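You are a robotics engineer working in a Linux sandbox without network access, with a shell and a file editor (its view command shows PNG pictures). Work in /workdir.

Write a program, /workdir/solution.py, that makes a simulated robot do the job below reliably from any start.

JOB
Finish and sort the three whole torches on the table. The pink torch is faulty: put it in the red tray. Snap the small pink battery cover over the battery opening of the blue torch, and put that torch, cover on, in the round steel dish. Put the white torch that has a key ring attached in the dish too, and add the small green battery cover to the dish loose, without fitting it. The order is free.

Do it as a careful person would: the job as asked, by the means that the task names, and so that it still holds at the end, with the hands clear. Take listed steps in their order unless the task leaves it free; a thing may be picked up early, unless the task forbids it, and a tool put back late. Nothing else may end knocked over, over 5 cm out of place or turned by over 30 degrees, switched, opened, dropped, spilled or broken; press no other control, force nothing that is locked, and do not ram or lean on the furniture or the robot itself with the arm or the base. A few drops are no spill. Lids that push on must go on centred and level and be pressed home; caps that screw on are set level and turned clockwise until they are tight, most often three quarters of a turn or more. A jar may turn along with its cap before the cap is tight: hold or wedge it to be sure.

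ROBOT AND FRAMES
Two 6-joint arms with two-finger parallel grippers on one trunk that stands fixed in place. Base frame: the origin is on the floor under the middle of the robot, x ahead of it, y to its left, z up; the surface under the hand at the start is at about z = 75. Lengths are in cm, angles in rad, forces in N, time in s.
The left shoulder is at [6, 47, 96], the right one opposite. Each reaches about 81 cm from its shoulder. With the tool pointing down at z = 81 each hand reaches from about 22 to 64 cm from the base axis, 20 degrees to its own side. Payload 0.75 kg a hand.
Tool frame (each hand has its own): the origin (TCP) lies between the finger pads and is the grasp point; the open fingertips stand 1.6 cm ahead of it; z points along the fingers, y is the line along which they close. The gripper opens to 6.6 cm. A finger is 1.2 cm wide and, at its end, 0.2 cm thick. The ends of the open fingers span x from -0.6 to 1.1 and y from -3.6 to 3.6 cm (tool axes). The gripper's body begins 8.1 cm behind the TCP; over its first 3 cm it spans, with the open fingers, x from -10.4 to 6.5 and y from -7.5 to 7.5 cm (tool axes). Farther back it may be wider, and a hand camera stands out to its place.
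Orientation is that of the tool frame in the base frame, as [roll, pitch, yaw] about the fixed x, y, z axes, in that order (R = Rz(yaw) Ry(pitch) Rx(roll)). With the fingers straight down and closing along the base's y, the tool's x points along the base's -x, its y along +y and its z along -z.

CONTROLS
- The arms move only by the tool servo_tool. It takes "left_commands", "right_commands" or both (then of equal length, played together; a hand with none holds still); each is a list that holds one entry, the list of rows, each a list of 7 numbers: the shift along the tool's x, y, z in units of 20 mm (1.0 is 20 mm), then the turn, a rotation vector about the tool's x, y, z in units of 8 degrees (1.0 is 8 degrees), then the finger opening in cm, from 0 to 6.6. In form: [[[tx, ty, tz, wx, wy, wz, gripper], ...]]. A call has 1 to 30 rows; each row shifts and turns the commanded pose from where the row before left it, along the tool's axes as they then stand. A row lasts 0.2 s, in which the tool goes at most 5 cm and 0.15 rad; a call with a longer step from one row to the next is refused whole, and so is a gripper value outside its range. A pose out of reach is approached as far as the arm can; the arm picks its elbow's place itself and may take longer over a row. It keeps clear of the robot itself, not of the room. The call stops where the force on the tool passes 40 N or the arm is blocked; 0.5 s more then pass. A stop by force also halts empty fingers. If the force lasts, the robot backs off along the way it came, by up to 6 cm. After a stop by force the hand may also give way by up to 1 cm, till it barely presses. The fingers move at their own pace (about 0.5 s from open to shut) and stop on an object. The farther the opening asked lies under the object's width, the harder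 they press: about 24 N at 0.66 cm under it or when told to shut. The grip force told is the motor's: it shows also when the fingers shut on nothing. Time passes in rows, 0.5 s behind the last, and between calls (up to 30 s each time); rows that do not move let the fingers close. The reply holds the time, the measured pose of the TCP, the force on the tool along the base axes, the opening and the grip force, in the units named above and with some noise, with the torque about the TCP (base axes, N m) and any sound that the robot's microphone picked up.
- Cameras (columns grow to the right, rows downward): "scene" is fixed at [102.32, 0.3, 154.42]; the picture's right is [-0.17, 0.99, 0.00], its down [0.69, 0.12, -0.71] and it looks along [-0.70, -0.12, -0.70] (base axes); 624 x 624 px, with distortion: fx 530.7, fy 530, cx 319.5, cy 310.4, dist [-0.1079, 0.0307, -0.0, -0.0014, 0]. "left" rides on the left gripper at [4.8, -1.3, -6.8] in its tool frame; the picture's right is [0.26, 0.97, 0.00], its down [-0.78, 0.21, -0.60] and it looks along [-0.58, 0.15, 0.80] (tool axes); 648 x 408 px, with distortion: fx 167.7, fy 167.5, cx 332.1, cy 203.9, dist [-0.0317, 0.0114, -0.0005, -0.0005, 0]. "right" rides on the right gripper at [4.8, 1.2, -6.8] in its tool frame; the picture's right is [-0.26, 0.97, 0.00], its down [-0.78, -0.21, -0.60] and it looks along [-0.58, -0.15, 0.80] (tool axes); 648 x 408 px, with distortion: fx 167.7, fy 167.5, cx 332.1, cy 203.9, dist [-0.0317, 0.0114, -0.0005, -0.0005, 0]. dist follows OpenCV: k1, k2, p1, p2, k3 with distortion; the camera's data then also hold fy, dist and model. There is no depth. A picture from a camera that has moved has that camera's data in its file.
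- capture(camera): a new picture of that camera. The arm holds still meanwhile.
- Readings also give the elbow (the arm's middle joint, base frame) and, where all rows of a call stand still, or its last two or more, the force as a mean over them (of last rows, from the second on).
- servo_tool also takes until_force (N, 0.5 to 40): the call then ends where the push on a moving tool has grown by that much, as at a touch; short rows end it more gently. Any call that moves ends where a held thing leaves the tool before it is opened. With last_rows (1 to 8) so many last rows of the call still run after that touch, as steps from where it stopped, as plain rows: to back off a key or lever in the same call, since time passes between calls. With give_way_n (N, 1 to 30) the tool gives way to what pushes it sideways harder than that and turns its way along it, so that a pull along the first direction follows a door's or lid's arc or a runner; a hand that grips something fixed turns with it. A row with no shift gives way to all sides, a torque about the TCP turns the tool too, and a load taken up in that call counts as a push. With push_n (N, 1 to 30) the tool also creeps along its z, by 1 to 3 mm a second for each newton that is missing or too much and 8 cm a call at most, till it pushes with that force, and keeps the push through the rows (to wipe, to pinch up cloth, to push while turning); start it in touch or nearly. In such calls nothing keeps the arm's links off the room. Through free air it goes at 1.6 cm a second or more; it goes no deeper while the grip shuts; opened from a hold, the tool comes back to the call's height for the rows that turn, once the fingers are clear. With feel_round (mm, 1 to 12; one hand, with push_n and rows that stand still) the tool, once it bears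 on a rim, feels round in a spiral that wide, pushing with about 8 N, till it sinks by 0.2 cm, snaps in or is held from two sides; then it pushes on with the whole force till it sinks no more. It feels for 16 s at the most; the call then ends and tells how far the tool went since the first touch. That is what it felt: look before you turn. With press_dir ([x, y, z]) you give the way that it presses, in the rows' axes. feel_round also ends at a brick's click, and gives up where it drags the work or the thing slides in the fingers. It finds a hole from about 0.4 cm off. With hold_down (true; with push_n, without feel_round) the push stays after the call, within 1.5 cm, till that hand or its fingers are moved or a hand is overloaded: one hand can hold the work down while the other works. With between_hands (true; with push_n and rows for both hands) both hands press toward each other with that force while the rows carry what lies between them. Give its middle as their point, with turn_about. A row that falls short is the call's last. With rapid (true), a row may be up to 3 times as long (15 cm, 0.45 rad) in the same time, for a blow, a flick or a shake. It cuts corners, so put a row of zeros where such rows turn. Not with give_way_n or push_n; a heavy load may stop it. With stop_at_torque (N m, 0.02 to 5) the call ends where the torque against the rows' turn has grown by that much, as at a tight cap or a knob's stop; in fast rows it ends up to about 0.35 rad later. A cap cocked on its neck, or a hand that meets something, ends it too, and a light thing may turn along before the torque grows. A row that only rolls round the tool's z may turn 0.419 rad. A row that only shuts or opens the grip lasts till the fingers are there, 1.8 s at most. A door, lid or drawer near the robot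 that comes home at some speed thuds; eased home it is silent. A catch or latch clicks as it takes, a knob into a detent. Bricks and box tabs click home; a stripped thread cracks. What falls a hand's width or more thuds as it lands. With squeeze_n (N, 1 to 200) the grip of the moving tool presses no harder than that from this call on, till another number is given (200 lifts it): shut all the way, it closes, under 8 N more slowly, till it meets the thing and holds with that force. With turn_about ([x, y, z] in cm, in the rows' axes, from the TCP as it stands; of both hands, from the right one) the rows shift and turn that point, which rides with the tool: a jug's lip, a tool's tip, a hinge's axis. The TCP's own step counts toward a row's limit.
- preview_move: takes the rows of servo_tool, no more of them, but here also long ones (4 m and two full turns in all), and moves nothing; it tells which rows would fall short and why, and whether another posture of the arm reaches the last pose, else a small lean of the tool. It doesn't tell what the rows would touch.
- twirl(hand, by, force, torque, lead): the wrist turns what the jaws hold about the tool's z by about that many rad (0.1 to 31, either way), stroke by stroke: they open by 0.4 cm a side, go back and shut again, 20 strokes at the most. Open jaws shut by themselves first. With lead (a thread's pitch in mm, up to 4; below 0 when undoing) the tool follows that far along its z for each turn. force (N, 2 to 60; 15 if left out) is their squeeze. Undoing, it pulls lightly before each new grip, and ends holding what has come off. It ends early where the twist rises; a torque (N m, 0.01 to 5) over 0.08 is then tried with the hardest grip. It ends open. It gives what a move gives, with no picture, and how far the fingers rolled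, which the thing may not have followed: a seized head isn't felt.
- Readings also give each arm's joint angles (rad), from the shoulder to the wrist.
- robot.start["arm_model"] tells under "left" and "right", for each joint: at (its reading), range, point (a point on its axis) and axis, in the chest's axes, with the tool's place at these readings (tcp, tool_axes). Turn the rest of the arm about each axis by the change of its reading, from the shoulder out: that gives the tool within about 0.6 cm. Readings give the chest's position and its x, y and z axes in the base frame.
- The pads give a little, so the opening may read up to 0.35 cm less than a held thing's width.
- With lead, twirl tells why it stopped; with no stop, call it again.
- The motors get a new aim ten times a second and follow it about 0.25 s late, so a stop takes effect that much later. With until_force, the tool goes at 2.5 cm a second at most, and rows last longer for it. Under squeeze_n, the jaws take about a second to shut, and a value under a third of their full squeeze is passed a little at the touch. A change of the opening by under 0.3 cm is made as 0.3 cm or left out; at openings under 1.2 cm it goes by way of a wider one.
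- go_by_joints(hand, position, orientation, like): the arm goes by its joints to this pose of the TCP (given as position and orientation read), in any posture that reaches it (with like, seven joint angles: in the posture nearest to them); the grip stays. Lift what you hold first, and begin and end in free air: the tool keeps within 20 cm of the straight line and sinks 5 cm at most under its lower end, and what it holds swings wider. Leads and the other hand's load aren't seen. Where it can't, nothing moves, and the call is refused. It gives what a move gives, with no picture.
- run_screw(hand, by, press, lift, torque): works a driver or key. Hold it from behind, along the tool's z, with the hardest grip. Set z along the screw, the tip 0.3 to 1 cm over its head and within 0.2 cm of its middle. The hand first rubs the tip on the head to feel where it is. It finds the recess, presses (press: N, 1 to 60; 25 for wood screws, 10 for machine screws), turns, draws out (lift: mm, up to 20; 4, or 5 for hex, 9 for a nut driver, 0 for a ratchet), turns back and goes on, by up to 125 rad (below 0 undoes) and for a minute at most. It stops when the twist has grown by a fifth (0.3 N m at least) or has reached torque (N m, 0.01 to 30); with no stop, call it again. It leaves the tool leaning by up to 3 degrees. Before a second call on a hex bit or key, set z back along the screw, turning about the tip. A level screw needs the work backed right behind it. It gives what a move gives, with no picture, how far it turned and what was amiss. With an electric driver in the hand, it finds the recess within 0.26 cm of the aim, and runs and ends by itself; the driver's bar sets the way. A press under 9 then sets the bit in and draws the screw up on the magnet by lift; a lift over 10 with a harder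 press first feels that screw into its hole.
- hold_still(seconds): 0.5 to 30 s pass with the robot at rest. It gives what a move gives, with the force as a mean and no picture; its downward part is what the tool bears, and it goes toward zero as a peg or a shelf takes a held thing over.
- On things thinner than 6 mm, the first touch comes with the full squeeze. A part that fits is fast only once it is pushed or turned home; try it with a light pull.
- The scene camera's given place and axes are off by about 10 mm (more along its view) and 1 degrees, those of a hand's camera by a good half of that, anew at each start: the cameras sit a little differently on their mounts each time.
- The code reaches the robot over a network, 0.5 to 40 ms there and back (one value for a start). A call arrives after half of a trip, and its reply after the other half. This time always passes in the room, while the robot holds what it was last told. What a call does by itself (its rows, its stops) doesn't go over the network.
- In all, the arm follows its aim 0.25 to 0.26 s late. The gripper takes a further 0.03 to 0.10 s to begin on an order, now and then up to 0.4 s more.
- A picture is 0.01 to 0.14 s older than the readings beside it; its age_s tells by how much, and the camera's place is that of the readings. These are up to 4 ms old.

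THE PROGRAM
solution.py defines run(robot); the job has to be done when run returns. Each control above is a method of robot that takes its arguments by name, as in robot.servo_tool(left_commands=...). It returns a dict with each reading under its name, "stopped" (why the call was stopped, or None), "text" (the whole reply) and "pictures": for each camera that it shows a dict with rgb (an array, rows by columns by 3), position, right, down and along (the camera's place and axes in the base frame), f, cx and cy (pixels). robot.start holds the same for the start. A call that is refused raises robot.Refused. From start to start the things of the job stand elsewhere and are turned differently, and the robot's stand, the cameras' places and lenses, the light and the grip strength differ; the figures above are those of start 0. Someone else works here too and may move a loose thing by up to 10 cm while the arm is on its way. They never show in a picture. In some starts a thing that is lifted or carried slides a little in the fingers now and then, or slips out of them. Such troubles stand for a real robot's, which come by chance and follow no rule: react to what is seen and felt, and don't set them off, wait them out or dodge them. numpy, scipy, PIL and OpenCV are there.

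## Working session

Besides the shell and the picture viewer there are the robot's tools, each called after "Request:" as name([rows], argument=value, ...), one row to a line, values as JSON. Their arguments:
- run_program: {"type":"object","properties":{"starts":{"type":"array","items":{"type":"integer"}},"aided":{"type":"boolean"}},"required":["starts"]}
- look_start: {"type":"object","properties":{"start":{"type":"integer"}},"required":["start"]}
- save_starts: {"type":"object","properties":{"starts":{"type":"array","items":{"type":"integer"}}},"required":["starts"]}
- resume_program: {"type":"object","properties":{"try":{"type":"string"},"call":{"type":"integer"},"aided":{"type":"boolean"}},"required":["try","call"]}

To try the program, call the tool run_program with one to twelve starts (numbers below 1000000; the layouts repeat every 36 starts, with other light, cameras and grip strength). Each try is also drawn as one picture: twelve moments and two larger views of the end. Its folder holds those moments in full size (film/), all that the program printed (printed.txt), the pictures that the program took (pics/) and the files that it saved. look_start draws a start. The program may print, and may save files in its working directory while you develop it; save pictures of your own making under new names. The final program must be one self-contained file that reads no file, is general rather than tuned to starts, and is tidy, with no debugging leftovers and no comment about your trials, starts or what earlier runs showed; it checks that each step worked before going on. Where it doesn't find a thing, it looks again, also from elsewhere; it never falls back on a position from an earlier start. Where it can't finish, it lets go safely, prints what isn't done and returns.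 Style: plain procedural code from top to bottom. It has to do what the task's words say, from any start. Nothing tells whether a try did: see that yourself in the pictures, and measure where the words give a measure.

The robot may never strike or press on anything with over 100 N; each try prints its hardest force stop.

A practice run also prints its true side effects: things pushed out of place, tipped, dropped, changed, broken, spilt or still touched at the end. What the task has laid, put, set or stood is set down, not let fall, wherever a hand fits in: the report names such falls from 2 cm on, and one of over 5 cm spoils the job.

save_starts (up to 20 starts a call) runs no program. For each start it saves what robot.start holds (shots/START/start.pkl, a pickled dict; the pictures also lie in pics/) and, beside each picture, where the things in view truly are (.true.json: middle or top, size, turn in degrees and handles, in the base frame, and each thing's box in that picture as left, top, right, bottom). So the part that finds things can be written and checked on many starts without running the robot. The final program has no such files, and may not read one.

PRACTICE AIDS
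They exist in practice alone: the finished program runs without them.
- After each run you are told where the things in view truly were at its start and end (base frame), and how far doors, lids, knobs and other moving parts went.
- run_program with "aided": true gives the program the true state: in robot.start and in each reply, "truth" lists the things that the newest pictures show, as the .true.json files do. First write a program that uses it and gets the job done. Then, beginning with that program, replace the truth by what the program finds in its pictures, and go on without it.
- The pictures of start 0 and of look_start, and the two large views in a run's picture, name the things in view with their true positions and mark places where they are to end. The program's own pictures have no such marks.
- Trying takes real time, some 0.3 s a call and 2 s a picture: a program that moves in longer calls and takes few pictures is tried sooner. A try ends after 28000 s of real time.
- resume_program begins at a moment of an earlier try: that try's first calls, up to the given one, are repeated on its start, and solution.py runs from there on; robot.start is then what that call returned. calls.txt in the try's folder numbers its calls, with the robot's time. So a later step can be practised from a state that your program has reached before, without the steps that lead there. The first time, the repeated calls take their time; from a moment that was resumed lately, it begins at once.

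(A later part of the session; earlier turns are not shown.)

```bash
cd /workdir; cat dev/job.py
```

```text
# ---------------------------------------------------------------- fitting the cover
# The right hand (the holder) keeps the torch standing on the table and watches; the left one (the placer)
# lays the cover on the opening, lets go of it and presses it home with its shut fingertips.

def cover_is_on(world):
    """The cover snaps as it goes home and pops as it comes off."""
    sounds = [word for line in world["sounds"] for word in line.replace(",", " ").split() if word in ("snap", "pop")]
    return sounds[-1:] == ["snap"]


def work_places(world):
    """Poses in which the torch can stand while one hand holds it and the other fetches and presses the cover."""
    placer, holder = world["arms"]
    torch, cover = world["things"]["blue torch"], world["things"]["pink cover"]
    holding, placing = make_grip(torch, STANDING, FROM_TAIL[0]), make_grip(cover, cover["pose"], FROM_SQUARE_END[0])
    holder_points, placer_points = hand_points(holding["opening"]), hand_points(placing["opening"])
    fetching = cKDTree(np.vstack([carry(backed(cover["pose"] @ placing["tool"], back), placer_points)
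                                  for back in (0, HOVER)]))

    def working(pose, tree):
        held, pressed = pose @ holding["tool"], frame([-1, 0, -2.5]) @ pose @ SEAT @ placing["tool"]
        body = np.vstack([carry(pose, TORCH["skin"]), carry(held, holder_points)])
        cost = (pose_cost(placer, pressed, placer_points, tree) + 0.5 * crowding(tree, body, 2.0)
                + crowding(fetching, body, 4.0) + abs(heading(pose) - np.pi / 2)
                + 0.2 * max(pose[1, 3] + 5 - cover["pose"][1, 3], 0))
        return cost, [(placer, pose @ SEAT @ placing["tool"])]

    return table_places(world, torch, STANDING, np.radians([60, 75, 90, 105]), working)


def take_by_tail(world, holder):
    """Gets the blue torch into the holder's fingers with its opening free. Where the torch lies on its side
    or points the wrong way for that, it is first stood on its lens."""
    torch = world["things"]["blue torch"]
    for _ in range(6):
        if torch["pose"] is None and not find(world, torch):
            return False
        if is_lying(torch["pose"]) or easiest_arm(world, torch, [holder], FROM_TAIL)[0] > 4:
            arm = bring_in_reach(world, torch, world["arms"], UPENDING,
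                                 lambda: places_to_take(world, torch, rest_of(torch, torch["pose"]), holder, FROM_TAIL[0]))
            if arm is not None and pick(world, arm, torch, UPENDING):
                set_down(world, arm, places_to_take(world, torch, ON_LENS, holder, FROM_TAIL[0]))
        elif pick(world, holder, torch, FROM_TAIL):
            view = measure_load(world, holder)[0]
            trace(" window", darkness(view, torch, holder["load"]["pose"], [-1, 0, 1.53], [1.6, 0, 1.3]))
            if darkness(view, torch, holder["load"]["pose"], [-1, 0, 1.53], [1.6, 0, 1.3]) > 0.25:
                return True
            set_down(world, holder, table_places(world, torch, STANDING))
    return False


def brace_torch(world, holder):
    """Takes the blue torch by its tail and presses it lightly onto the table at a good place to work."""
    if not (take_by_tail(world, holder) and lower_onto(world, holder, place_on_table(world, holder, work_places(world)))):
        return False
    move(holder, raised(tool_pose(holder), -0.4))
    send(holder, [raised(holder["aim"], -0.4)] * 2)
    return measure_load(world, holder)[1] > 0.6 and still_holds(holder)


def cover_on_torch(holder, guess):
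    """The cover's pose in the torch's frame as the holder's camera sees it, or None."""
    view = snap_view(holder)
    view["pose"] = inv(holder["load"]["pose"]) @ holder["mount"]
    pose, share = fit_pose(COVER, guess, [view], pinkness, [0.4, 0.4, 0.005, 0.002, 0.002, 0.08], (8, 4, 2, 2))
    trace(" cover", round(share, 2), gap(SEAT, guess), gap(SEAT, pose))
    return pose if share > 0.3 else None


def lay_cover(world, holder, placer):
    """Lowers the held cover onto the opening and lets go of it there; returns its pose on the torch, or None."""
    torch = holder["load"]["thing"]["pose"]
    for height in (1.2, 0.6, 0.25, 0.15, 0.15, 0.15):
        goal = torch @ frame([0, 0, height]) @ SEAT @ inv(placer["load"]["pose"])
        if height > 1:
            settle(placer, goal, 0.1, 2)
            measure_load(world, placer, image=pinkness)
        else:
            creep(placer, goal)
        if not (still_holds(placer) and still_holds(holder)):
            return None
        believed = inv(torch) @ tool_pose(placer) @ placer["load"]["pose"]
        seen = cover_on_torch(holder, believed)
        if seen is None:
            return None
        placer["drift"][:3] += torch[:3, :3] @ (seen[:3, 3] - believed[:3, 3])
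        if height < 0.3 and np.linalg.norm(gap(SEAT, seen)[:2]) < 0.1:
            break
    send(placer, [raised(placer["aim"], -0.15), raised(placer["aim"], -0.3)])
    set_grip(placer, placer["opening"] + 0.6)
    placer["load"] = None
    settle(placer, raised(tool_pose(placer), 1.2), 0.5)
    return cover_on_torch(holder, frame([*seen[:2, 3], SEAT[2, 3]]))


def press_cover(world, holder, placer, seen):
    """Presses the loose cover over the torch's crest, with the fingertips a little apart so that it can't roll
    out from under them. Returns its pose on the torch afterwards, or None."""
    torch, facing = holder["load"]["thing"]["pose"], tool_pose(placer)[:3, :3]
    touching = frame(carry(torch, [SEAT[0, 3] - 0.2, seen[1, 3] / 2, SEAT[2, 3] + COVER_TOP]) - facing @ [-0.5, 0, TIP], facing)
    settle(placer, raised(touching, 0.6))
    set_grip(placer, 0.7)
    creep(placer, raised(touching, 0.15))
    jacobian = forward(placer["chain"], placer["joints"])[1]
    down = jacobian @ (jacobian[2] / [1, 1, 1, 0.3, 0.3, 0.3])        # the step of the aim that pushes straight down
    down /= -down[2]
    lowest = placer["read"][2, 3] - 0.7
    for _ in range(18):
        through = send(placer, [nudged(placer["aim"], down * depth) for depth in (0.2, 0.4)])
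        trace(" press", placer["force"][2], gap(touching, tool_pose(placer))[:3], holder["read"][:3, 3])
        if cover_is_on(world) or not through or placer["force"][2] > 26 or placer["read"][2, 3] < lowest:
            break
        if placer["force"][2] > 9:
            lowest = max(lowest, placer["read"][2, 3] - 0.25)
    settle(placer, raised(tool_pose(placer), 1.5), 0.5)
    return cover_on_torch(holder, seen)


def retake_cover(holder, placer, load, seen):
    """Takes the loose cover off the torch in the grip that laid it there; tells whether it is held."""
    tool = holder["load"]["thing"]["pose"] @ seen @ inv(load["pose"])
    set_grip(placer, load["width"] + 1)
    settle(placer, raised(tool, 0.8))
    creep(placer, tool)
    set_grip(placer, 0, load["thing"]["squeeze"])
    placer["load"] = load
    settle(placer, raised(tool_pose(placer), 1.2), 0.5)
    return still_holds(placer)


def seat_cover(world, holder, placer):
    """Lays the held cover on the torch and presses it, anew while it lies askew or doesn't snap. One that has
    left the fingers early but caught in the opening is pressed as it lies."""
    load = placer["load"]
    for tries_left in (2, 1, 0):
        seen = lay_cover(world, holder, placer)
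        if seen is not None and not cover_is_on(world):
            off = np.abs(gap(SEAT, seen) - [0.09, 0, 0, 0, 0, 0])
            if np.all(off[[0, 1, 5]] < [0.25, 0.17, 0.2]) or not tries_left:
                seen = press_cover(world, holder, placer, seen)
        if cover_is_on(world) or seen is None or not tries_left or not retake_cover(holder, placer, load, seen):
            break
    for _ in range(3):
        if cover_is_on(world) or placer["load"] or not still_holds(holder):
            return
        seen = cover_on_torch(holder, raised(SEAT, 0.15))
        if seen is None:
            return
        press_cover(world, holder, placer, seen)


def turn_over(world, cover):
    """Stands a cover that lies hollow side up on one end, a little past upright, and lets it tip over."""
    arm = bring_in_reach(world, cover, world["arms"], OVERTURNING,
                         lambda: places_to_take(world, cover, HOLLOW_UP, world["arms"][0], OVERTURNING[0]))
    if arm is not None and pick(world, arm, cover, OVERTURNING):
        if not is_hollow_up(cover["pose"]):
            return put_back(world, arm)
        set_down(world, arm, [place for rest in TIPPING for place in table_places(world, cover, rest, ALL_ROUND)])
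        cover["pose"] = None


def ready_cover(world, placer):
    """Sees to it that the pink cover lies dome up where the placer can take it; tells whether it does."""
    cover = world["things"]["pink cover"]
    for _ in range(4):
        arm = bring_in_reach(world, cover, world["arms"], BY_THE_EDGES)
        if arm is None:
            return False
        if come_close(world, arm, cover, BY_THE_EDGES):
            withdraw(arm)
            if not is_hollow_up(cover["pose"]):
                return bool(bring_in_reach(world, cover, [placer], FROM_SQUARE_END,
                                           lambda: places_to_take(world, cover, DOME_UP, placer, FROM_SQUARE_END[0])))
            turn_over(world, cover)
    return False


def fit_cover(world):
    """One try at snapping the pink cover on. If it works, the holder is left with the torch in its fingers."""
    placer, holder = world["arms"]
    torch, cover = world["things"]["blue torch"], world["things"]["pink cover"]
    torch["shape"] = OPEN_TORCH
    if (ready_cover(world, placer) and brace_torch(world, holder)
            and pick(world, placer, cover, FROM_SQUARE_END) and not is_hollow_up(cover["pose"])
            and carry_over(placer, torch["pose"] @ frame([4, 0, 1.8]) @ SEAT @ inv(placer["load"]["pose"]))):
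        measure_load(world, placer, image=pinkness)
        save(world, "ahead")  # trace
        seat_cover(world, holder, placer)
        cover["pose"] = None
    put_back(world, placer)
    park(placer)
    if cover_is_on(world):
        torch["shape"] = TORCH
    elif still_holds(holder) and carry_over(holder, frame([0, -15, 0]) @ tool_pose(holder)):
        if cover["pose"] is None:
            sight(world, scene_view(world), cover)
        set_down(world, holder, places_to_take(world, torch, ON_LENS, holder, FROM_TAIL[0]))


# ---------------------------------------------------------------- the job

def deliver(world, thing, vessel, aside):
    """One try at bringing a thing into a vessel; tells whether it was let go there."""
    if vessel["pose"] is None and not find(world, vessel):
        return False
    arm = next((arm for arm in world["arms"] if arm["load"]), None)
    if arm is None:
        reaches = [np.linalg.norm(vessel["pose"][:2, 3] - arm["chain"]["points"][0, :2]) for arm in world["arms"]]
        arms = [arm for arm, reach in zip(world["arms"], reaches) if reach <= max(min(reaches), 65)]
        styles = BY_THE_EDGES if thing["flat"] else BY_THE_HEAD
        arm = bring_in_reach(world, thing, arms, styles, lambda: table_places(world, thing, rest_of(thing, thing["pose"])))
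        if arm is None or not pick(world, arm, thing, styles):
            return False
    return put_in(world, arm, vessel, aside)


def take_stock(world):
    """Frees and parks the hands, and looks anew for each thing whose place has changed in the scene picture."""
    for arm in world["arms"]:
        put_back(world, arm)
        park(arm)
    before, world["view"] = world["view"], scene_view(world)
    world.setdefault("first view", world["view"])
    for thing in world["things"].values():
        known = thing["pose"] is not None
        if known and not has_changed(before, world["view"], thing) or thing["name"] == "pink cover" and cover_is_on(world):
            continue
        if sight(world, world["view"], thing):
            if thing["vessel"] and not is_within(thing, thing["vessel"]):
                thing["vessel"] = None
        elif not (thing["vessel"] or known and "rim share" in thing and stands_there(world["view"], thing)):
            thing["pose"] = None


def sort_thing(world, thing, vessel, aside):
    """One try at a thing. It counts as in its vessel once something new shows there and the thing nowhere else."""
    needs_cover = thing["name"] == "blue torch"
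    if needs_cover and not cover_is_on(world):
        fit_cover(world)
    ready = not needs_cover or cover_is_on(world)
    let_go_there = ready and deliver(world, thing, vessel, aside)
    before, left_at, thing["pose"] = world["view"], thing["pose"], None
    take_stock(world)
    if ready and vessel["pose"] is not None and has_changed(before, world["view"], vessel):
        if thing["pose"] is None and (let_go_there or not find(world, thing)):
            thing["pose"] = left_at if let_go_there else vessel["pose"]
            thing["vessel"] = vessel
        elif is_within(thing, vessel):
            thing["vessel"] = vessel
    trace("SORTED", thing["name"], let_go_there, bool(thing["vessel"]))
    save(world, "after%d" % len(LOG))  # trace


def run(robot):
    sounds = []
    world = {"robot": robot, "sounds": sounds, "things": make_things(), "view": None,
             "arms": [make_arm(robot, side, sounds) for side in ("left", "right")]}
    survey(world)
    take_stock(world)
    things = world["things"]
    goals = [(things["pink torch"], things["tray"], 0), (things["green cover"], things["dish"], 0),
             (things["white torch"], things["dish"], 1.8), (things["blue torch"], things["dish"], -2.0)]
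    goals = [goal for goal in goals if goal[0]["name"] not in SKIP]  # trace
    for _ in range(3):
        for thing, vessel, aside in goals:
            for _ in range(3):
                if not thing["vessel"] or thing is things["blue torch"] and not cover_is_on(world):
                    thing["vessel"] = None
                    sort_thing(world, thing, vessel, aside)
    if not cover_is_on(world):
        print("Not done: the pink cover is not on the blue torch.")
    for thing, vessel, _ in goals:
        if not thing["vessel"]:
            print(f"Not done: the {thing['name']} is not in the {vessel['name']}.")
```

```bash
cd /workdir; cat dev/find.py
```

```text
# ---------------------------------------------------------------- finding things

def silhouette(shape, pose, eye, level, cell, half):
    """How a shape looks from the eye, drawn on a level in a grid of that cell size round the shape's origin."""
    image = np.zeros((2 * half + 1,) * 2, np.uint8)
    for shade, points in shape["parts"]:
        outward = carry(pose, points) - eye
        flat = (eye + outward * ((level - eye[2]) / outward[:, 2:]))[:, :2] - pose[:2, 3]
        hull = cv2.convexHull(np.int32((flat[:, ::-1] / cell + half) * 16))
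        cv2.fillConvexPoly(image, hull, int(255 * shade), cv2.LINE_8, 4)
    return image.astype(np.float32) / 255


def match_silhouettes(view, thing, middle, reach):
    """How well the thing's colour and silhouette match within reach (cm) of a place.
    Returns a grid of places, and the scores by way of resting, yaw and place."""
    masks, colour, cell = colour_masks(view), thing["colour"], thing["cell"]
    level, half = TABLE + thing["level"], int(0.5 * thing["length"] / cell) + 10
    count = np.int32(np.multiply(reach, [1, 1]) / cell) + half
    grid = level_grid(np.array(middle[:2]) - count * cell, 2 * count + 1, cell, level)
    pixels = project(view, grid)
    seen = np.float32(inside(view, pixels))
    own = sample(masks[colour], pixels) * seen
    image = own if colour in ("white", "pale", "red") else own + sample(masks["burnt"], pixels) * seen
    spot = (int(thing["length"] / 2 / cell),) * 2
    tinted = cv2.blur(own, spot) > 0.12 * cv2.blur(image, spot)
    disc = cv2.getStructuringElement(cv2.MORPH_ELLIPSE, (9, 9))
    scores = []
    for rest in thing["rests"]:
        for yaw in thing["yaws"]:
            drawn = silhouette(thing["shape"], on_table(*middle[:2], yaw) @ rest, view["pose"][:3, 3], level, cell, half)
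            near = cv2.dilate(np.float32(drawn > 0), disc)
            near /= near.sum()
            drawn -= (drawn * near).sum()
            mean, square, product = (cv2.filter2D(source, -1, kernel) for source, kernel in
                                     ((image, near), (image ** 2, near), (image, drawn * near)))
            spread = np.sqrt((np.maximum(square - mean ** 2, 0) + 0.01) * (drawn ** 2 * near).sum())
            scores.append((tinted * product / spread)[half:-half, half:-half])
    grid = grid[half:-half, half:-half, :2]
    return grid, np.reshape(scores, (len(thing["rests"]), len(thing["yaws"]), *grid.shape[:2]))


def identify(view, thing, place):
    """The thing's pose near a place, either end first and resting in any of its ways, and its merit (0 to 1)."""
    grid, scores = match_silhouettes(view, thing, place, 1.5)
    yaws, found = thing["yaws"], []
    best_yaw = yaws[scores.max((0, 2, 3)).argmax()]
    for rest, by_yaw in zip(thing["rests"], scores):
        for end in (0, np.pi):
            options = by_yaw * (np.cos(yaws - best_yaw - end) > 0.8)[:, None, None]
            k, i, j = np.unravel_index(options.argmax(), options.shape)
            if options[k, i, j] > max(scores.max() - 0.15, 0):
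                pose, share = refit(view, thing, on_table(*grid[i, j], yaws[k]) @ rest)
                found.append(((options[k, i, j] + share) / 2, pose))
    merit, pose = max(found, key=lambda pair: pair[0], default=(0, None))
    if merit and is_lying(pose):
        side = np.sign(pose[2, 1])
        if darkness(view, thing, pose, [-1.1, 0.8 * side, -0.55], [-1.1, 0.8 * side, 0.7]) < 0:      # the slot's side
            pose = refit(view, thing, on_table(*pose[:2, 3], heading(pose)) @ LYING[int(side > 0)])[0]
    return merit, pose


def darkness(view, thing, pose, here, there):
    """By what share one spot of a torch is darker than another."""
    spots = np.array([here, there])[:, None] + np.outer(np.linspace(-0.4, 0.4, 7), [1, 0, 0])
    first, second = sample(thing["image"](view), project(view, carry(pose, spots))).mean(1)
    return 1 - first / (second + 1)


def hollowness(view, pose):
    """By what share a cover is darker inside than along both its edges, as it is when it lies hollow side up."""
    grid = carry(on_table(*pose[:2, 3], heading(pose)), level_grid((-0.8, -0.8), (32, 33), 0.05, 0.35))
    profile = sample(view["rgb"][..., 1].astype(np.float32) + 1, project(view, grid)).mean(0)
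    edges = np.minimum(np.maximum.accumulate(profile), np.maximum.accumulate(profile[::-1])[::-1])
    return (1 - profile / edges)[8:-8].max()


def has_changed(before, view, thing):
    """Whether two pictures of the scene camera differ where a thing is, in a patch of a third of a cover or more."""
    grid = level_grid((-6, -6), (61, 61), 0.2, 0)
    near = np.linalg.norm(grid, axis=-1) < min(0.5 * thing["length"], 5.7)
    pixels = project(view, grid + [*thing["pose"][:2, 3], TABLE + thing["level"]])
    first, second = (sample(cv2.blur(picture["rgb"].astype(np.float32), (3, 3)), pixels) for picture in (before, view))
    trace("  changed", thing["name"], round((np.abs(first - second).max(-1) > 25)[near].sum() * 0.2 ** 2, 1))
    return (np.abs(first - second).max(-1) > 25)[near].sum() * 0.2 ** 2 > 1.4


def refit(view, thing, pose):
    """A thing's pose on the table brought onto its outline, and the share of the outline that was found."""
    size = view["lens"][0, 0] / np.linalg.norm(view["pose"][:3, 3] - pose[:3, 3])
    tilt = 0.002 if thing.get("flat") else 0.02
    return fit_pose(thing["shape"], pose, [view], thing["image"], [1, 1, 1.5 * tilt, tilt, tilt, 0.3],
                    (max(0.5 * size, 3), 3, 2, 2))


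def stands_there(view, vessel):
    """Whether a picture shows enough of a vessel's rim where the vessel is believed to be."""
    pose, share = refit(view, vessel, vessel["pose"])
    trace("  stands", vessel["name"], round(share, 2), gap(vessel["pose"], pose)[:2])
    return share > vessel["rim share"] and distance(pose, vessel["pose"]) < 0.7


def search(view, thing, middle, reach):
    """The likeliest poses of the thing within reach of a place, with their merits, best first."""
    grid, scores = match_silhouettes(view, thing, middle, reach)
    best, found = scores.max((0, 1)), []
    least = max(best.max() - 0.25, 0.45)
    while best.max() > least and len(found) < 4:
        place = grid[np.unravel_index(best.argmax(), best.shape)]
        best[np.linalg.norm(grid - place, axis=-1) < 0.7 * thing["length"]] = 0
        found.append(identify(view, thing, place))
    return sorted((pair for pair in found if pair[0] > 0.55), key=lambda pair: -pair[0])
```

```bash
cd /workdir; cat dev/plan.py dev/see.py dev/models.py
```

```text
# ---------------------------------------------------------------- planning grips and places
# A grip style is (bearing, pitch, roll, place): the way from the thing's +x in which the hand's camera lies, the
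# lean of the fingers toward the thing's +x and toward its +y (all in degrees), and the x at which they take it.

BY_THE_HEAD = [(bearing, pitch, side * roll, place + 0.005 * abs(pitch))       # clear of the torch's button
               for bearing, place in ((0, 2.4), (180, 2.2)) for pitch in (0, 15, -15, 30, -30)
               for side, roll in [(1, 0), *product((1, -1), (8, 15, 21, 26, 30, 34, 38, 42))]]
BY_THE_EDGES = [*product((0, 180), (0, 12, -12, 24, -24), [0], [-0.2])]
FROM_TAIL = [(0, 40, 0, -1.1)]                   # leaves the battery opening free for the other hand
FROM_SQUARE_END = [(180, -24, 0, -0.2)]          # faces that grip
UPENDING = [*product([0], (24, 32, 40), [0], [-1.1])]      # grips in which a torch can be stood on its lens
OVERTURNING = [(180, -40, 0, 0.6), (0, 40, 0, -0.6)]       # grips in which a cover can be stood on end
HOVER = 9.0                                      # how far back the hand looks before it takes a thing
CARRY = 4.7                                      # height of a carried thing's lowest point
FLOOR = 0.4                                      # height of the vessels' floors
OUT_OF_REACH = 100.0                             # the cost of a pose that can't be had
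MIDDLE = np.array([32.0, -2.0])                  # both arms reach here with ease
TRUNK_EDGE = np.array([17.5, 83.3])              # x and z of the upper front edge of the robot's trunk


def hand_points(opening):
    """Points on the fingers and on the gripper's body, in the tool frame."""
    fingers = [(x, side * (opening / 2 + y), TIP - back) for back in np.arange(0, 9.7, 0.6) for side in (-1, 1)
               for x in np.linspace(-0.5 - min(0.35 * back, 2), 0.5 + 0.17 * back, 3)
               for y in (0, min(0.2 + 0.45 * back, 3))]
    rail = [(x, y, -8.1) for x in (-4, -2, 0, 2.5) for y in np.linspace(-7.5, 7.5, 11)]
    housing = [(x, y, -8.1) for x in np.linspace(-10.4, 6.5, 13) for y in np.linspace(-3, 3, 5)]
    housing += [(-10.4, y, z) for z in (-9.5, -11) for y in np.linspace(-3, 3, 5)]
    return np.array(fingers + rail + housing)


def rest_of(thing, pose):
    """The way of resting that comes nearest to a pose; for a torch on its lens, standing."""
    if thing["flat"]:
        return HOLLOW_UP if is_hollow_up(pose) else DOME_UP
    return STANDING if is_on_lens(pose) else max(thing["rests"], key=lambda rest: rest[2, :3] @ pose[2, :3])


def make_grip(thing, pose, style):
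    """The tool's pose in the thing's frame for a grip style, with the thing's width and the opening to come with."""
    rest = rest_of(thing, pose)
    bearing, pitch, roll = np.radians(style[:3])
    facing = turn([roll, 0, 0]) @ hand(np.zeros(3), bearing + np.pi, [pitch, 0])[:3, :3]
    tool = frame(carry(rest, [style[3], 0, 0.12]), facing)
    skin = carry(inv(tool) @ rest, thing["shape"]["skin"])
    width = np.ptp(skin[np.abs(skin[:, 0]) < 0.8, 1])
    opening = width + 1.4 - abs(roll)
    tool = backed(tool, 0.7)
    lowest = carry(tool, [(x, y * (opening / 2 + 0.2), TIP) for x in (-0.5, 0.5) for y in (-1, 1)])[:, 2].min()
    tool = backed(tool, max((0 if thing["flat"] else 0.25 - 0.4 * abs(roll)) - lowest, 0) / -tool[2, 2])
    return {"tool": inv(rest) @ tool, "width": width, "opening": opening, "rest": rest, "style": style,
            "cost": 1.5 * pitch ** 2 + 10 * roll ** 2}


def is_within(thing, vessel):
    return thing["pose"] is not None and vessel["pose"] is not None and distance(thing["pose"], vessel["pose"]) < 5


def obstacles(world, besides, target=None):
    """A search tree over the known things and the hands that hold one, besides one thing.
    A vessel counts as filled to its rim unless it is the target or has that thing in it."""
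    clouds = [np.zeros((1, 3))]
    for thing in world["things"].values():
        if thing["pose"] is not None and thing is not besides:
            clouds.append(carry(thing["pose"], thing["shape"]["skin"]))
            if "mouth" in thing["shape"] and thing is not target and not is_within(besides, thing):
                clouds.append(carry(thing["pose"], thing["shape"]["mouth"]))
    for arm in world["arms"]:
        if arm["load"] and arm["load"]["thing"] is not besides:
            clouds.append(carry(tool_pose(arm), hand_points(arm["opening"])))
    return cKDTree(np.vstack(clouds))


def crowding(tree, points, margin):
    """The cost of points that come within a margin of the obstacles; the closest one counts most."""
    closeness = np.maximum(1 - tree.query(points, distance_upper_bound=margin)[0] / margin, 0)
    return float((closeness ** 2).sum() + 12 * closeness.max() ** 3)


def pose_cost(arm, pose, points, tree):
    """How awkward a tool pose is: far out, crowded, or with the gripper's body over the table's outskirts."""
    body = carry(pose, points)
    off_trunk = np.linalg.norm(np.maximum(body[:, ::2] - TRUNK_EDGE, 0), axis=1).min()
    if stretch(arm, pose) > 0.985 or off_trunk < 1.2 or body[points[:, 2] < -2, 2].min() < TABLE + 0.8:
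        return OUT_OF_REACH
    outlying = np.linalg.norm(carry(pose, [-10, 0, -8])[:2] - MIDDLE) - np.linalg.norm(pose[:2, 3] - MIDDLE)
    return ((max(stretch(arm, pose) - 0.89, 0) / 0.06) ** 2 + max(3 - off_trunk, 0) ** 2
            + 0.02 * (outlying + 16) + crowding(tree, body, 1.0))


def cheapest(options):
    """Of (cost, pairs of an arm and a tool pose, anything) the cheapest whose poses the joints can take, or None."""
    for option in sorted((option for option in options if option[0] < OUT_OF_REACH), key=lambda option: option[0]):
        if all(joints_for(arm, pose) is not None for arm, pose in option[1]):
            return option
    return None


def approach(arm, tool, points, tree):
    """The cost of taking a thing with the tool at a pose, and the poses that the arm needs for it."""
    cost = 0
    for back in (0, HOVER / 2, HOVER):
        cost = max(cost, pose_cost(arm, backed(tool, back), points, tree)) if cost < OUT_OF_REACH else cost
    return cost, [(arm, tool), (arm, backed(tool, HOVER)), (arm, raised(tool, CARRY))]


def best_grip(arm, thing, styles, tree):
    """The cost of the best of these styles for taking a thing, and that grip. One that was fumbled counts against it."""
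    options = []
    for style in styles:
        grip = make_grip(thing, thing["pose"], style)
        cost, needs = approach(arm, thing["pose"] @ grip["tool"], hand_points(grip["opening"]), tree)
        options.append((cost + grip["cost"] + 2.5 * thing["fumbles"].count((arm["side"], style)), needs, grip))
    best = cheapest(options)
    return (best[0], best[2]) if best else (OUT_OF_REACH, None)


def lowest_point(load, tool):
    return carry(tool @ load["pose"], load["thing"]["shape"]["skin"])[:, 2].min()


def table_places(world, thing, rest, yaws=ALL_ROUND[::2], next_step=lambda pose, tree: (0, [])):
    """Options for a thing's pose on free spots in front of the robot; next_step tells the cost of what is to
    follow there, and the tool poses that it needs."""
    tree, places = obstacles(world, thing), []
    for spot in level_grid((28, -20), (7, 17), 2.0, TABLE).reshape(-1, 3):
        room = tree.query(spot + [0, 0, 2])[0]
        for yaw in yaws if room > 0.5 * thing["length"] + 1.2 else ():
            pose = on_table(*spot[:2], yaw) @ rest
            cost, needs = next_step(pose, tree)
            places.append((cost + 0.04 * np.linalg.norm(spot[:2] - MIDDLE) + 0.2 * max(7 - room, 0), needs, pose))
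    return [place for place in places if place[0] < OUT_OF_REACH]


def places_to_take(world, thing, rest, arm, style):
    """Options for a thing's pose at which an arm can then take it in a style, even if it turns a little."""
    grip = make_grip(thing, rest, style)
    points = hand_points(grip["opening"] + 1)

    def taking(pose, tree):
        costs, needs = zip(*(approach(arm, nudged(pose, [0, 0, 0, 0, 0, swing]) @ grip["tool"], points, tree)
                             for swing in (0, -0.4, 0.4)))
        return max(costs), sum(needs, [])

    return table_places(world, thing, rest, ALL_ROUND, taking)


def place_on_table(world, arm, places):
    """The one of these places at which the arm best sets its load down, or None."""
    load = arm["load"]
    tree, points, options = obstacles(world, load["thing"]), hand_points(arm["opening"] + 2), []
    for cost, needs, pose in places:
        tool = pose @ inv(load["pose"])
        own_cost, own_needs = approach(arm, tool, points, tree)
        turning = np.linalg.norm(gap(tool_pose(arm), tool)[3:])
        options.append((cost + own_cost + 0.1 * turning, own_needs + needs, pose))
    best = cheapest(options)
    return best[2] if best else None


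def place_in_vessel(world, arm, vessel, aside):
    """The tool pose for setting the load down in a vessel, pointing away from the arm and `aside` (cm) of the
    middle, or None where the arm doesn't reach it."""
    load = arm["load"]
    tree, points, options = obstacles(world, load["thing"], vessel), hand_points(arm["opening"] + 0.6), []
    middle = vessel["pose"][:2, 3]
    outward = middle - arm["chain"]["points"][0, :2]
    outward /= np.linalg.norm(outward)
    across = np.array([-outward[1], outward[0]])
    yaw, lean = yaw_and_lean(load["rest"] @ load["tool"])
    for swing in ALL_ROUND:
        for kept, extra in ((1, 0), (0.65, 0), (0.3, 0), (0.3, 0.15), (0.3, 0.3), (0, 0), (0, 0.45)):
            tool = hand(np.zeros(3), yaw + swing, kept * turn([0, 0, swing])[:2, :2] @ lean + extra * outward)
            pose = tool @ load["pose"]
            height = TABLE + FLOOR + 0.2 - lowest_point(load, tool)
            fall = height + pose[2, 3] - TABLE - FLOOR - load["thing"]["level"]
            astray = 3 * (pose[:2, 0] @ across) ** 2 + 0.15 * abs(wrapped(yaw + swing - yaw_and_lean(tool_pose(arm))[0])) + 1.5 * max(fall - 0.4, 0) ** 2
            for step in ((0, 0), (0.8, 0), (-0.8, 0), (0, 0.6), (0, -0.6)) if astray < 6 else ():
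                spot = middle + step[0] * outward + (aside + step[1]) * across
                tool = frame([*(spot - pose[:2, 3]), height], tool[:3, :3])
                cost = pose_cost(arm, tool, points, tree) + astray + 0.3 * np.linalg.norm(step)
                cost += 0.3 * crowding(tree, carry(tool @ load["pose"], load["thing"]["shape"]["skin"]), 0.5)
                options.append((cost, [(arm, tool), (arm, raised(tool, CARRY))], tool))
    best = cheapest(options)
    return best[2] if best else None


# ---------------------------------------------------------------- looking with a hand

def snap_view(arm):
    """A picture from the hand's camera, posed as the arm believes."""
    view = make_view(arm["robot"].capture(camera=arm["side"])["pictures"][arm["side"]])
    arm["read"] = view["given"] @ inv(arm["given mount"])
    solved = solve_joints(arm["chain"], arm["read"], arm["joints"])
    arm["joints"] = arm["joints"] if solved is None else solved
    view["given"], view["pose"] = arm["read"] @ arm["mount"], tool_pose(arm) @ arm["mount"]
    return view


def look(world, arm):
    """A picture located on the table's print, which also tells where the tool truly is."""
    view = snap_view(arm)
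    believed = view["pose"]
    nearest = sorted(world["map"][1:], key=lambda other: np.linalg.norm(other["pose"][:2, 3] - believed[:2, 3]))[:1]
    fits = [(25, believed)]
    for reach in (1.5, 4.5):
        view["pose"] = believed
        fits.append((locate(view, world["map"][:1] + nearest, reach), view["pose"]))
        if fits[-1][0] > 90:
            break
    view["pose"] = max(fits, key=lambda fit: fit[0])[1]
    view["located"] = [fit[0] for fit in fits[1:]]  # trace
    arm["drift"] = gap(arm["read"], view["pose"] @ inv(arm["mount"]))
    return view


def scene_view(world):
    view = make_view(world["robot"].capture(camera="scene")["pictures"]["scene"])
    return dict(view, pose=world["map"][0]["pose"], fixed=True)


def park(arm):
    """Takes a hand up and aside, where it hides nothing from the scene camera."""
    place = hand([28, 36 if arm["side"] == "left" else -38, 100], 0)
    if np.linalg.norm(gap(tool_pose(arm), place)[:3]) > 4:
        now = tool_pose(arm)
        clear = raised(now, max(TABLE + 14 - now[2, 3], 0.1))
        if not move(arm, clear, place):
            move(arm, place)


def calibrate(arm):
    """Finds the camera's place on the gripper from the fingers, held up against the wall."""
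    side = 1 if arm["side"] == "left" else -1
    fits = []
    for lean in ([0.85, -0.52 * side], [1.05, -0.3 * side], [0.7, -0.8 * side]):
        move(arm, hand([48, 20 * side, 103], -0.55 * side, lean))
        shots = []
        for opening in (2.5, WIDE):
            set_grip(arm, opening)
            shots.append((snap_view(arm), arm["opening"]))
        fits.append(fit_mount(shots, arm["given mount"]))
        trace("calibrate", arm["side"], round(fits[-1][1], 2))
        if fits[-1][1] > 0.6:
            break
    arm["mount"] = max(fits, key=lambda fit: fit[1])[0]


def survey(world):
    """Calibrates both hands, and ties pictures from them and from the scene camera into one map."""
    scene = make_view(world["robot"].start["pictures"]["scene"])
    views = [scene]
    for arm, side in zip(world["arms"], (1, -1)):
        move(arm, hand([30, 24 * side, 102], 0))
    for arm, side in zip(world["arms"], (1, -1)):
        calibrate(arm)
        for x, y, z in ((46, 16, 95), (32, 8, 92), (32, 30, 95)):
            move(arm, hand([x, y * side, z], -0.5 * side))
            view = snap_view(arm)
            if locate(view, [scene], 6) >= 30:
                views.append(view)
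        park(arm)
    adjust(views, [(2.0, 0.015)] + [(0.4, 0.08)] * (len(views) - 1))
    world["map"] = views


# ---------------------------------------------------------------- the things

# Cross-sections (x, half width, bottom, top) in cm. A torch's x runs from its tail to its lens and its z
# through the battery opening; a cover's x runs from its round end, with the screw hole, to its square end.
TORCH_SECTIONS = [(-3.15, 0.1, -0.18, 0.19), (-3.0, 0.5, -0.66, 0.83), (-2.6, 0.84, -1.16, 1.33),
                  (-2.0, 1.07, -1.44, 1.64), (-1.2, 1.18, -1.52, 1.76), (-0.4, 1.17, -1.54, 1.74),
                  (0.3, 1.06, -1.35, 1.5), (0.8, 1.03, -1.0, 1.21), (1.3, 1.145, -1.0, 1.27),
                  (2.2, 1.3, -1.11, 1.37), (3.15, 1.3, -1.3, 1.44)]
COVER_SECTIONS = [(-1.8, 0.03, 0.01, 0.07), (-1.7, 0.33, -0.03, 0.2), (-1.4, 0.52, -0.04, 0.25),
                  (-0.8, 0.62, -0.1, 0.36), (0.0, 0.635, -0.1, 0.38), (1.0, 0.615, -0.08, 0.35),
                  (1.65, 0.57, -0.04, 0.29), (1.8, 0.35, -0.04, 0.23)]
OPENING = [(-1.777, 0.414, 1.53), (-0.169, 0.414, 1.53), (-0.169, -0.414, 1.53), (-1.777, -0.414, 1.53)]
TORCH = make_shape(TORCH_SECTIONS, 2.25)
OPEN_TORCH = make_shape(TORCH_SECTIONS, 2.25, OPENING)
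COVER = make_shape(COVER_SECTIONS, 2.6)
COVER_TOP = 0.38
STANDING = frame([0, 0, 1.5], turn([0, np.radians(7), 0]))      # a torch on its narrow side
SEAT = frame([-1.02, 0, 1.6])                                    # the fitted cover in the torch's frame


def on_table(x, y, yaw):
    return frame([x, y, TABLE], turn([0, 0, yaw]))


def heading(pose):
    return np.arctan2(pose[1, 0], pose[0, 0])


def is_on_lens(pose):
    return pose[2, 0] < -0.7


def is_lying(pose):
    return abs(pose[2, 1]) > 0.7


def is_hollow_up(pose):
    return pose[2, 2] < 0


def bright_blue(view):
    return view["rgb"][..., 2].astype(np.float32)


def blueness(view):
    red, _, blue = view["rgb"].astype(np.float32).transpose(2, 0, 1)
    return blue + 1.5 * np.maximum(blue - red, 0)


def pinkness(view):
    return view["rgb"].astype(np.float32) @ np.float32([1.5, -3, 1.5])


def redness(view):
    return view["rgb"].astype(np.float32) @ np.float32([1, -1, 0])


def circle(radius, z):
    return [(radius * np.cos(angle), radius * np.sin(angle), z) for angle in np.arange(36) * np.pi / 18]


def oblong(length, width, z):
    return [(x * length / 2, y * width / 2, z) for x, y in ((1, 1), (-1, 1), (-1, -1), (1, -1))]


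DISH = make_vessel(circle(5.95, 3.3), circle(4.55, 0.1), 0.4)
TRAY = make_vessel(oblong(11.7, 13.7, 3.4), oblong(10, 12, 0), 1.0)
LYING = [frame([0, 0, 1.2], turn([roll, 0, 0])) for roll in (1.7, -1.7)]
ON_LENS = frame([0, 0, 3.15], turn([0, np.pi / 2, 0]))
DOME_UP, HOLLOW_UP = np.eye(4), frame([0, 0, 0.53], turn([np.pi, 0, 0]))
TIPPING = [frame([0, 0, 2.0], turn([0, pitch, 0]) @ HOLLOW_UP[:3, :3]) for pitch in (-1.8, 1.8)]     # past upright
ALL_ROUND = np.radians(np.arange(0, 360, 15))


def make_things():
    """What is known of each thing beforehand; its pose is None until it has been seen."""
    torch = {"shape": TORCH, "rests": [STANDING, *LYING], "yaws": ALL_ROUND, "length": 6.3, "level": 1.4, "cell": 0.22,
             "image": bright_blue, "flat": False, "merit": 0.65, "squeeze": 200}
    cover = {"shape": COVER, "rests": [DOME_UP], "yaws": ALL_ROUND, "length": 3.6, "level": 0.2, "cell": 0.16,
             "image": bright_blue, "flat": True, "merit": 0.68, "squeeze": 5}
    vessel = {"rests": [np.eye(4)], "level": 3.3, "cell": 0.3, "merit": 0.6}
    things = {"dish": {**vessel, "shape": DISH, "colour": "pale", "yaws": ALL_ROUND[:1], "length": 13,
                       "image": bright_blue, "rim share": 0.3},
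              "tray": {**vessel, "shape": TRAY, "colour": "red", "yaws": ALL_ROUND[:12], "length": 17,
                       "image": redness, "rim share": 0.55},
              "pink torch": dict(torch, colour="pink"), "white torch": dict(torch, colour="white", merit=0.72),
              "blue torch": dict(torch, colour="blue", shape=OPEN_TORCH, image=blueness, rests=[*torch["rests"], ON_LENS]),
              "pink cover": dict(cover, colour="pink"), "green cover": dict(cover, colour="green")}
    return {name: dict(thing, name=name, pose=None, origin=None, vessel=None, misses=[], fumbles=[])
            for name, thing in things.items()}
```

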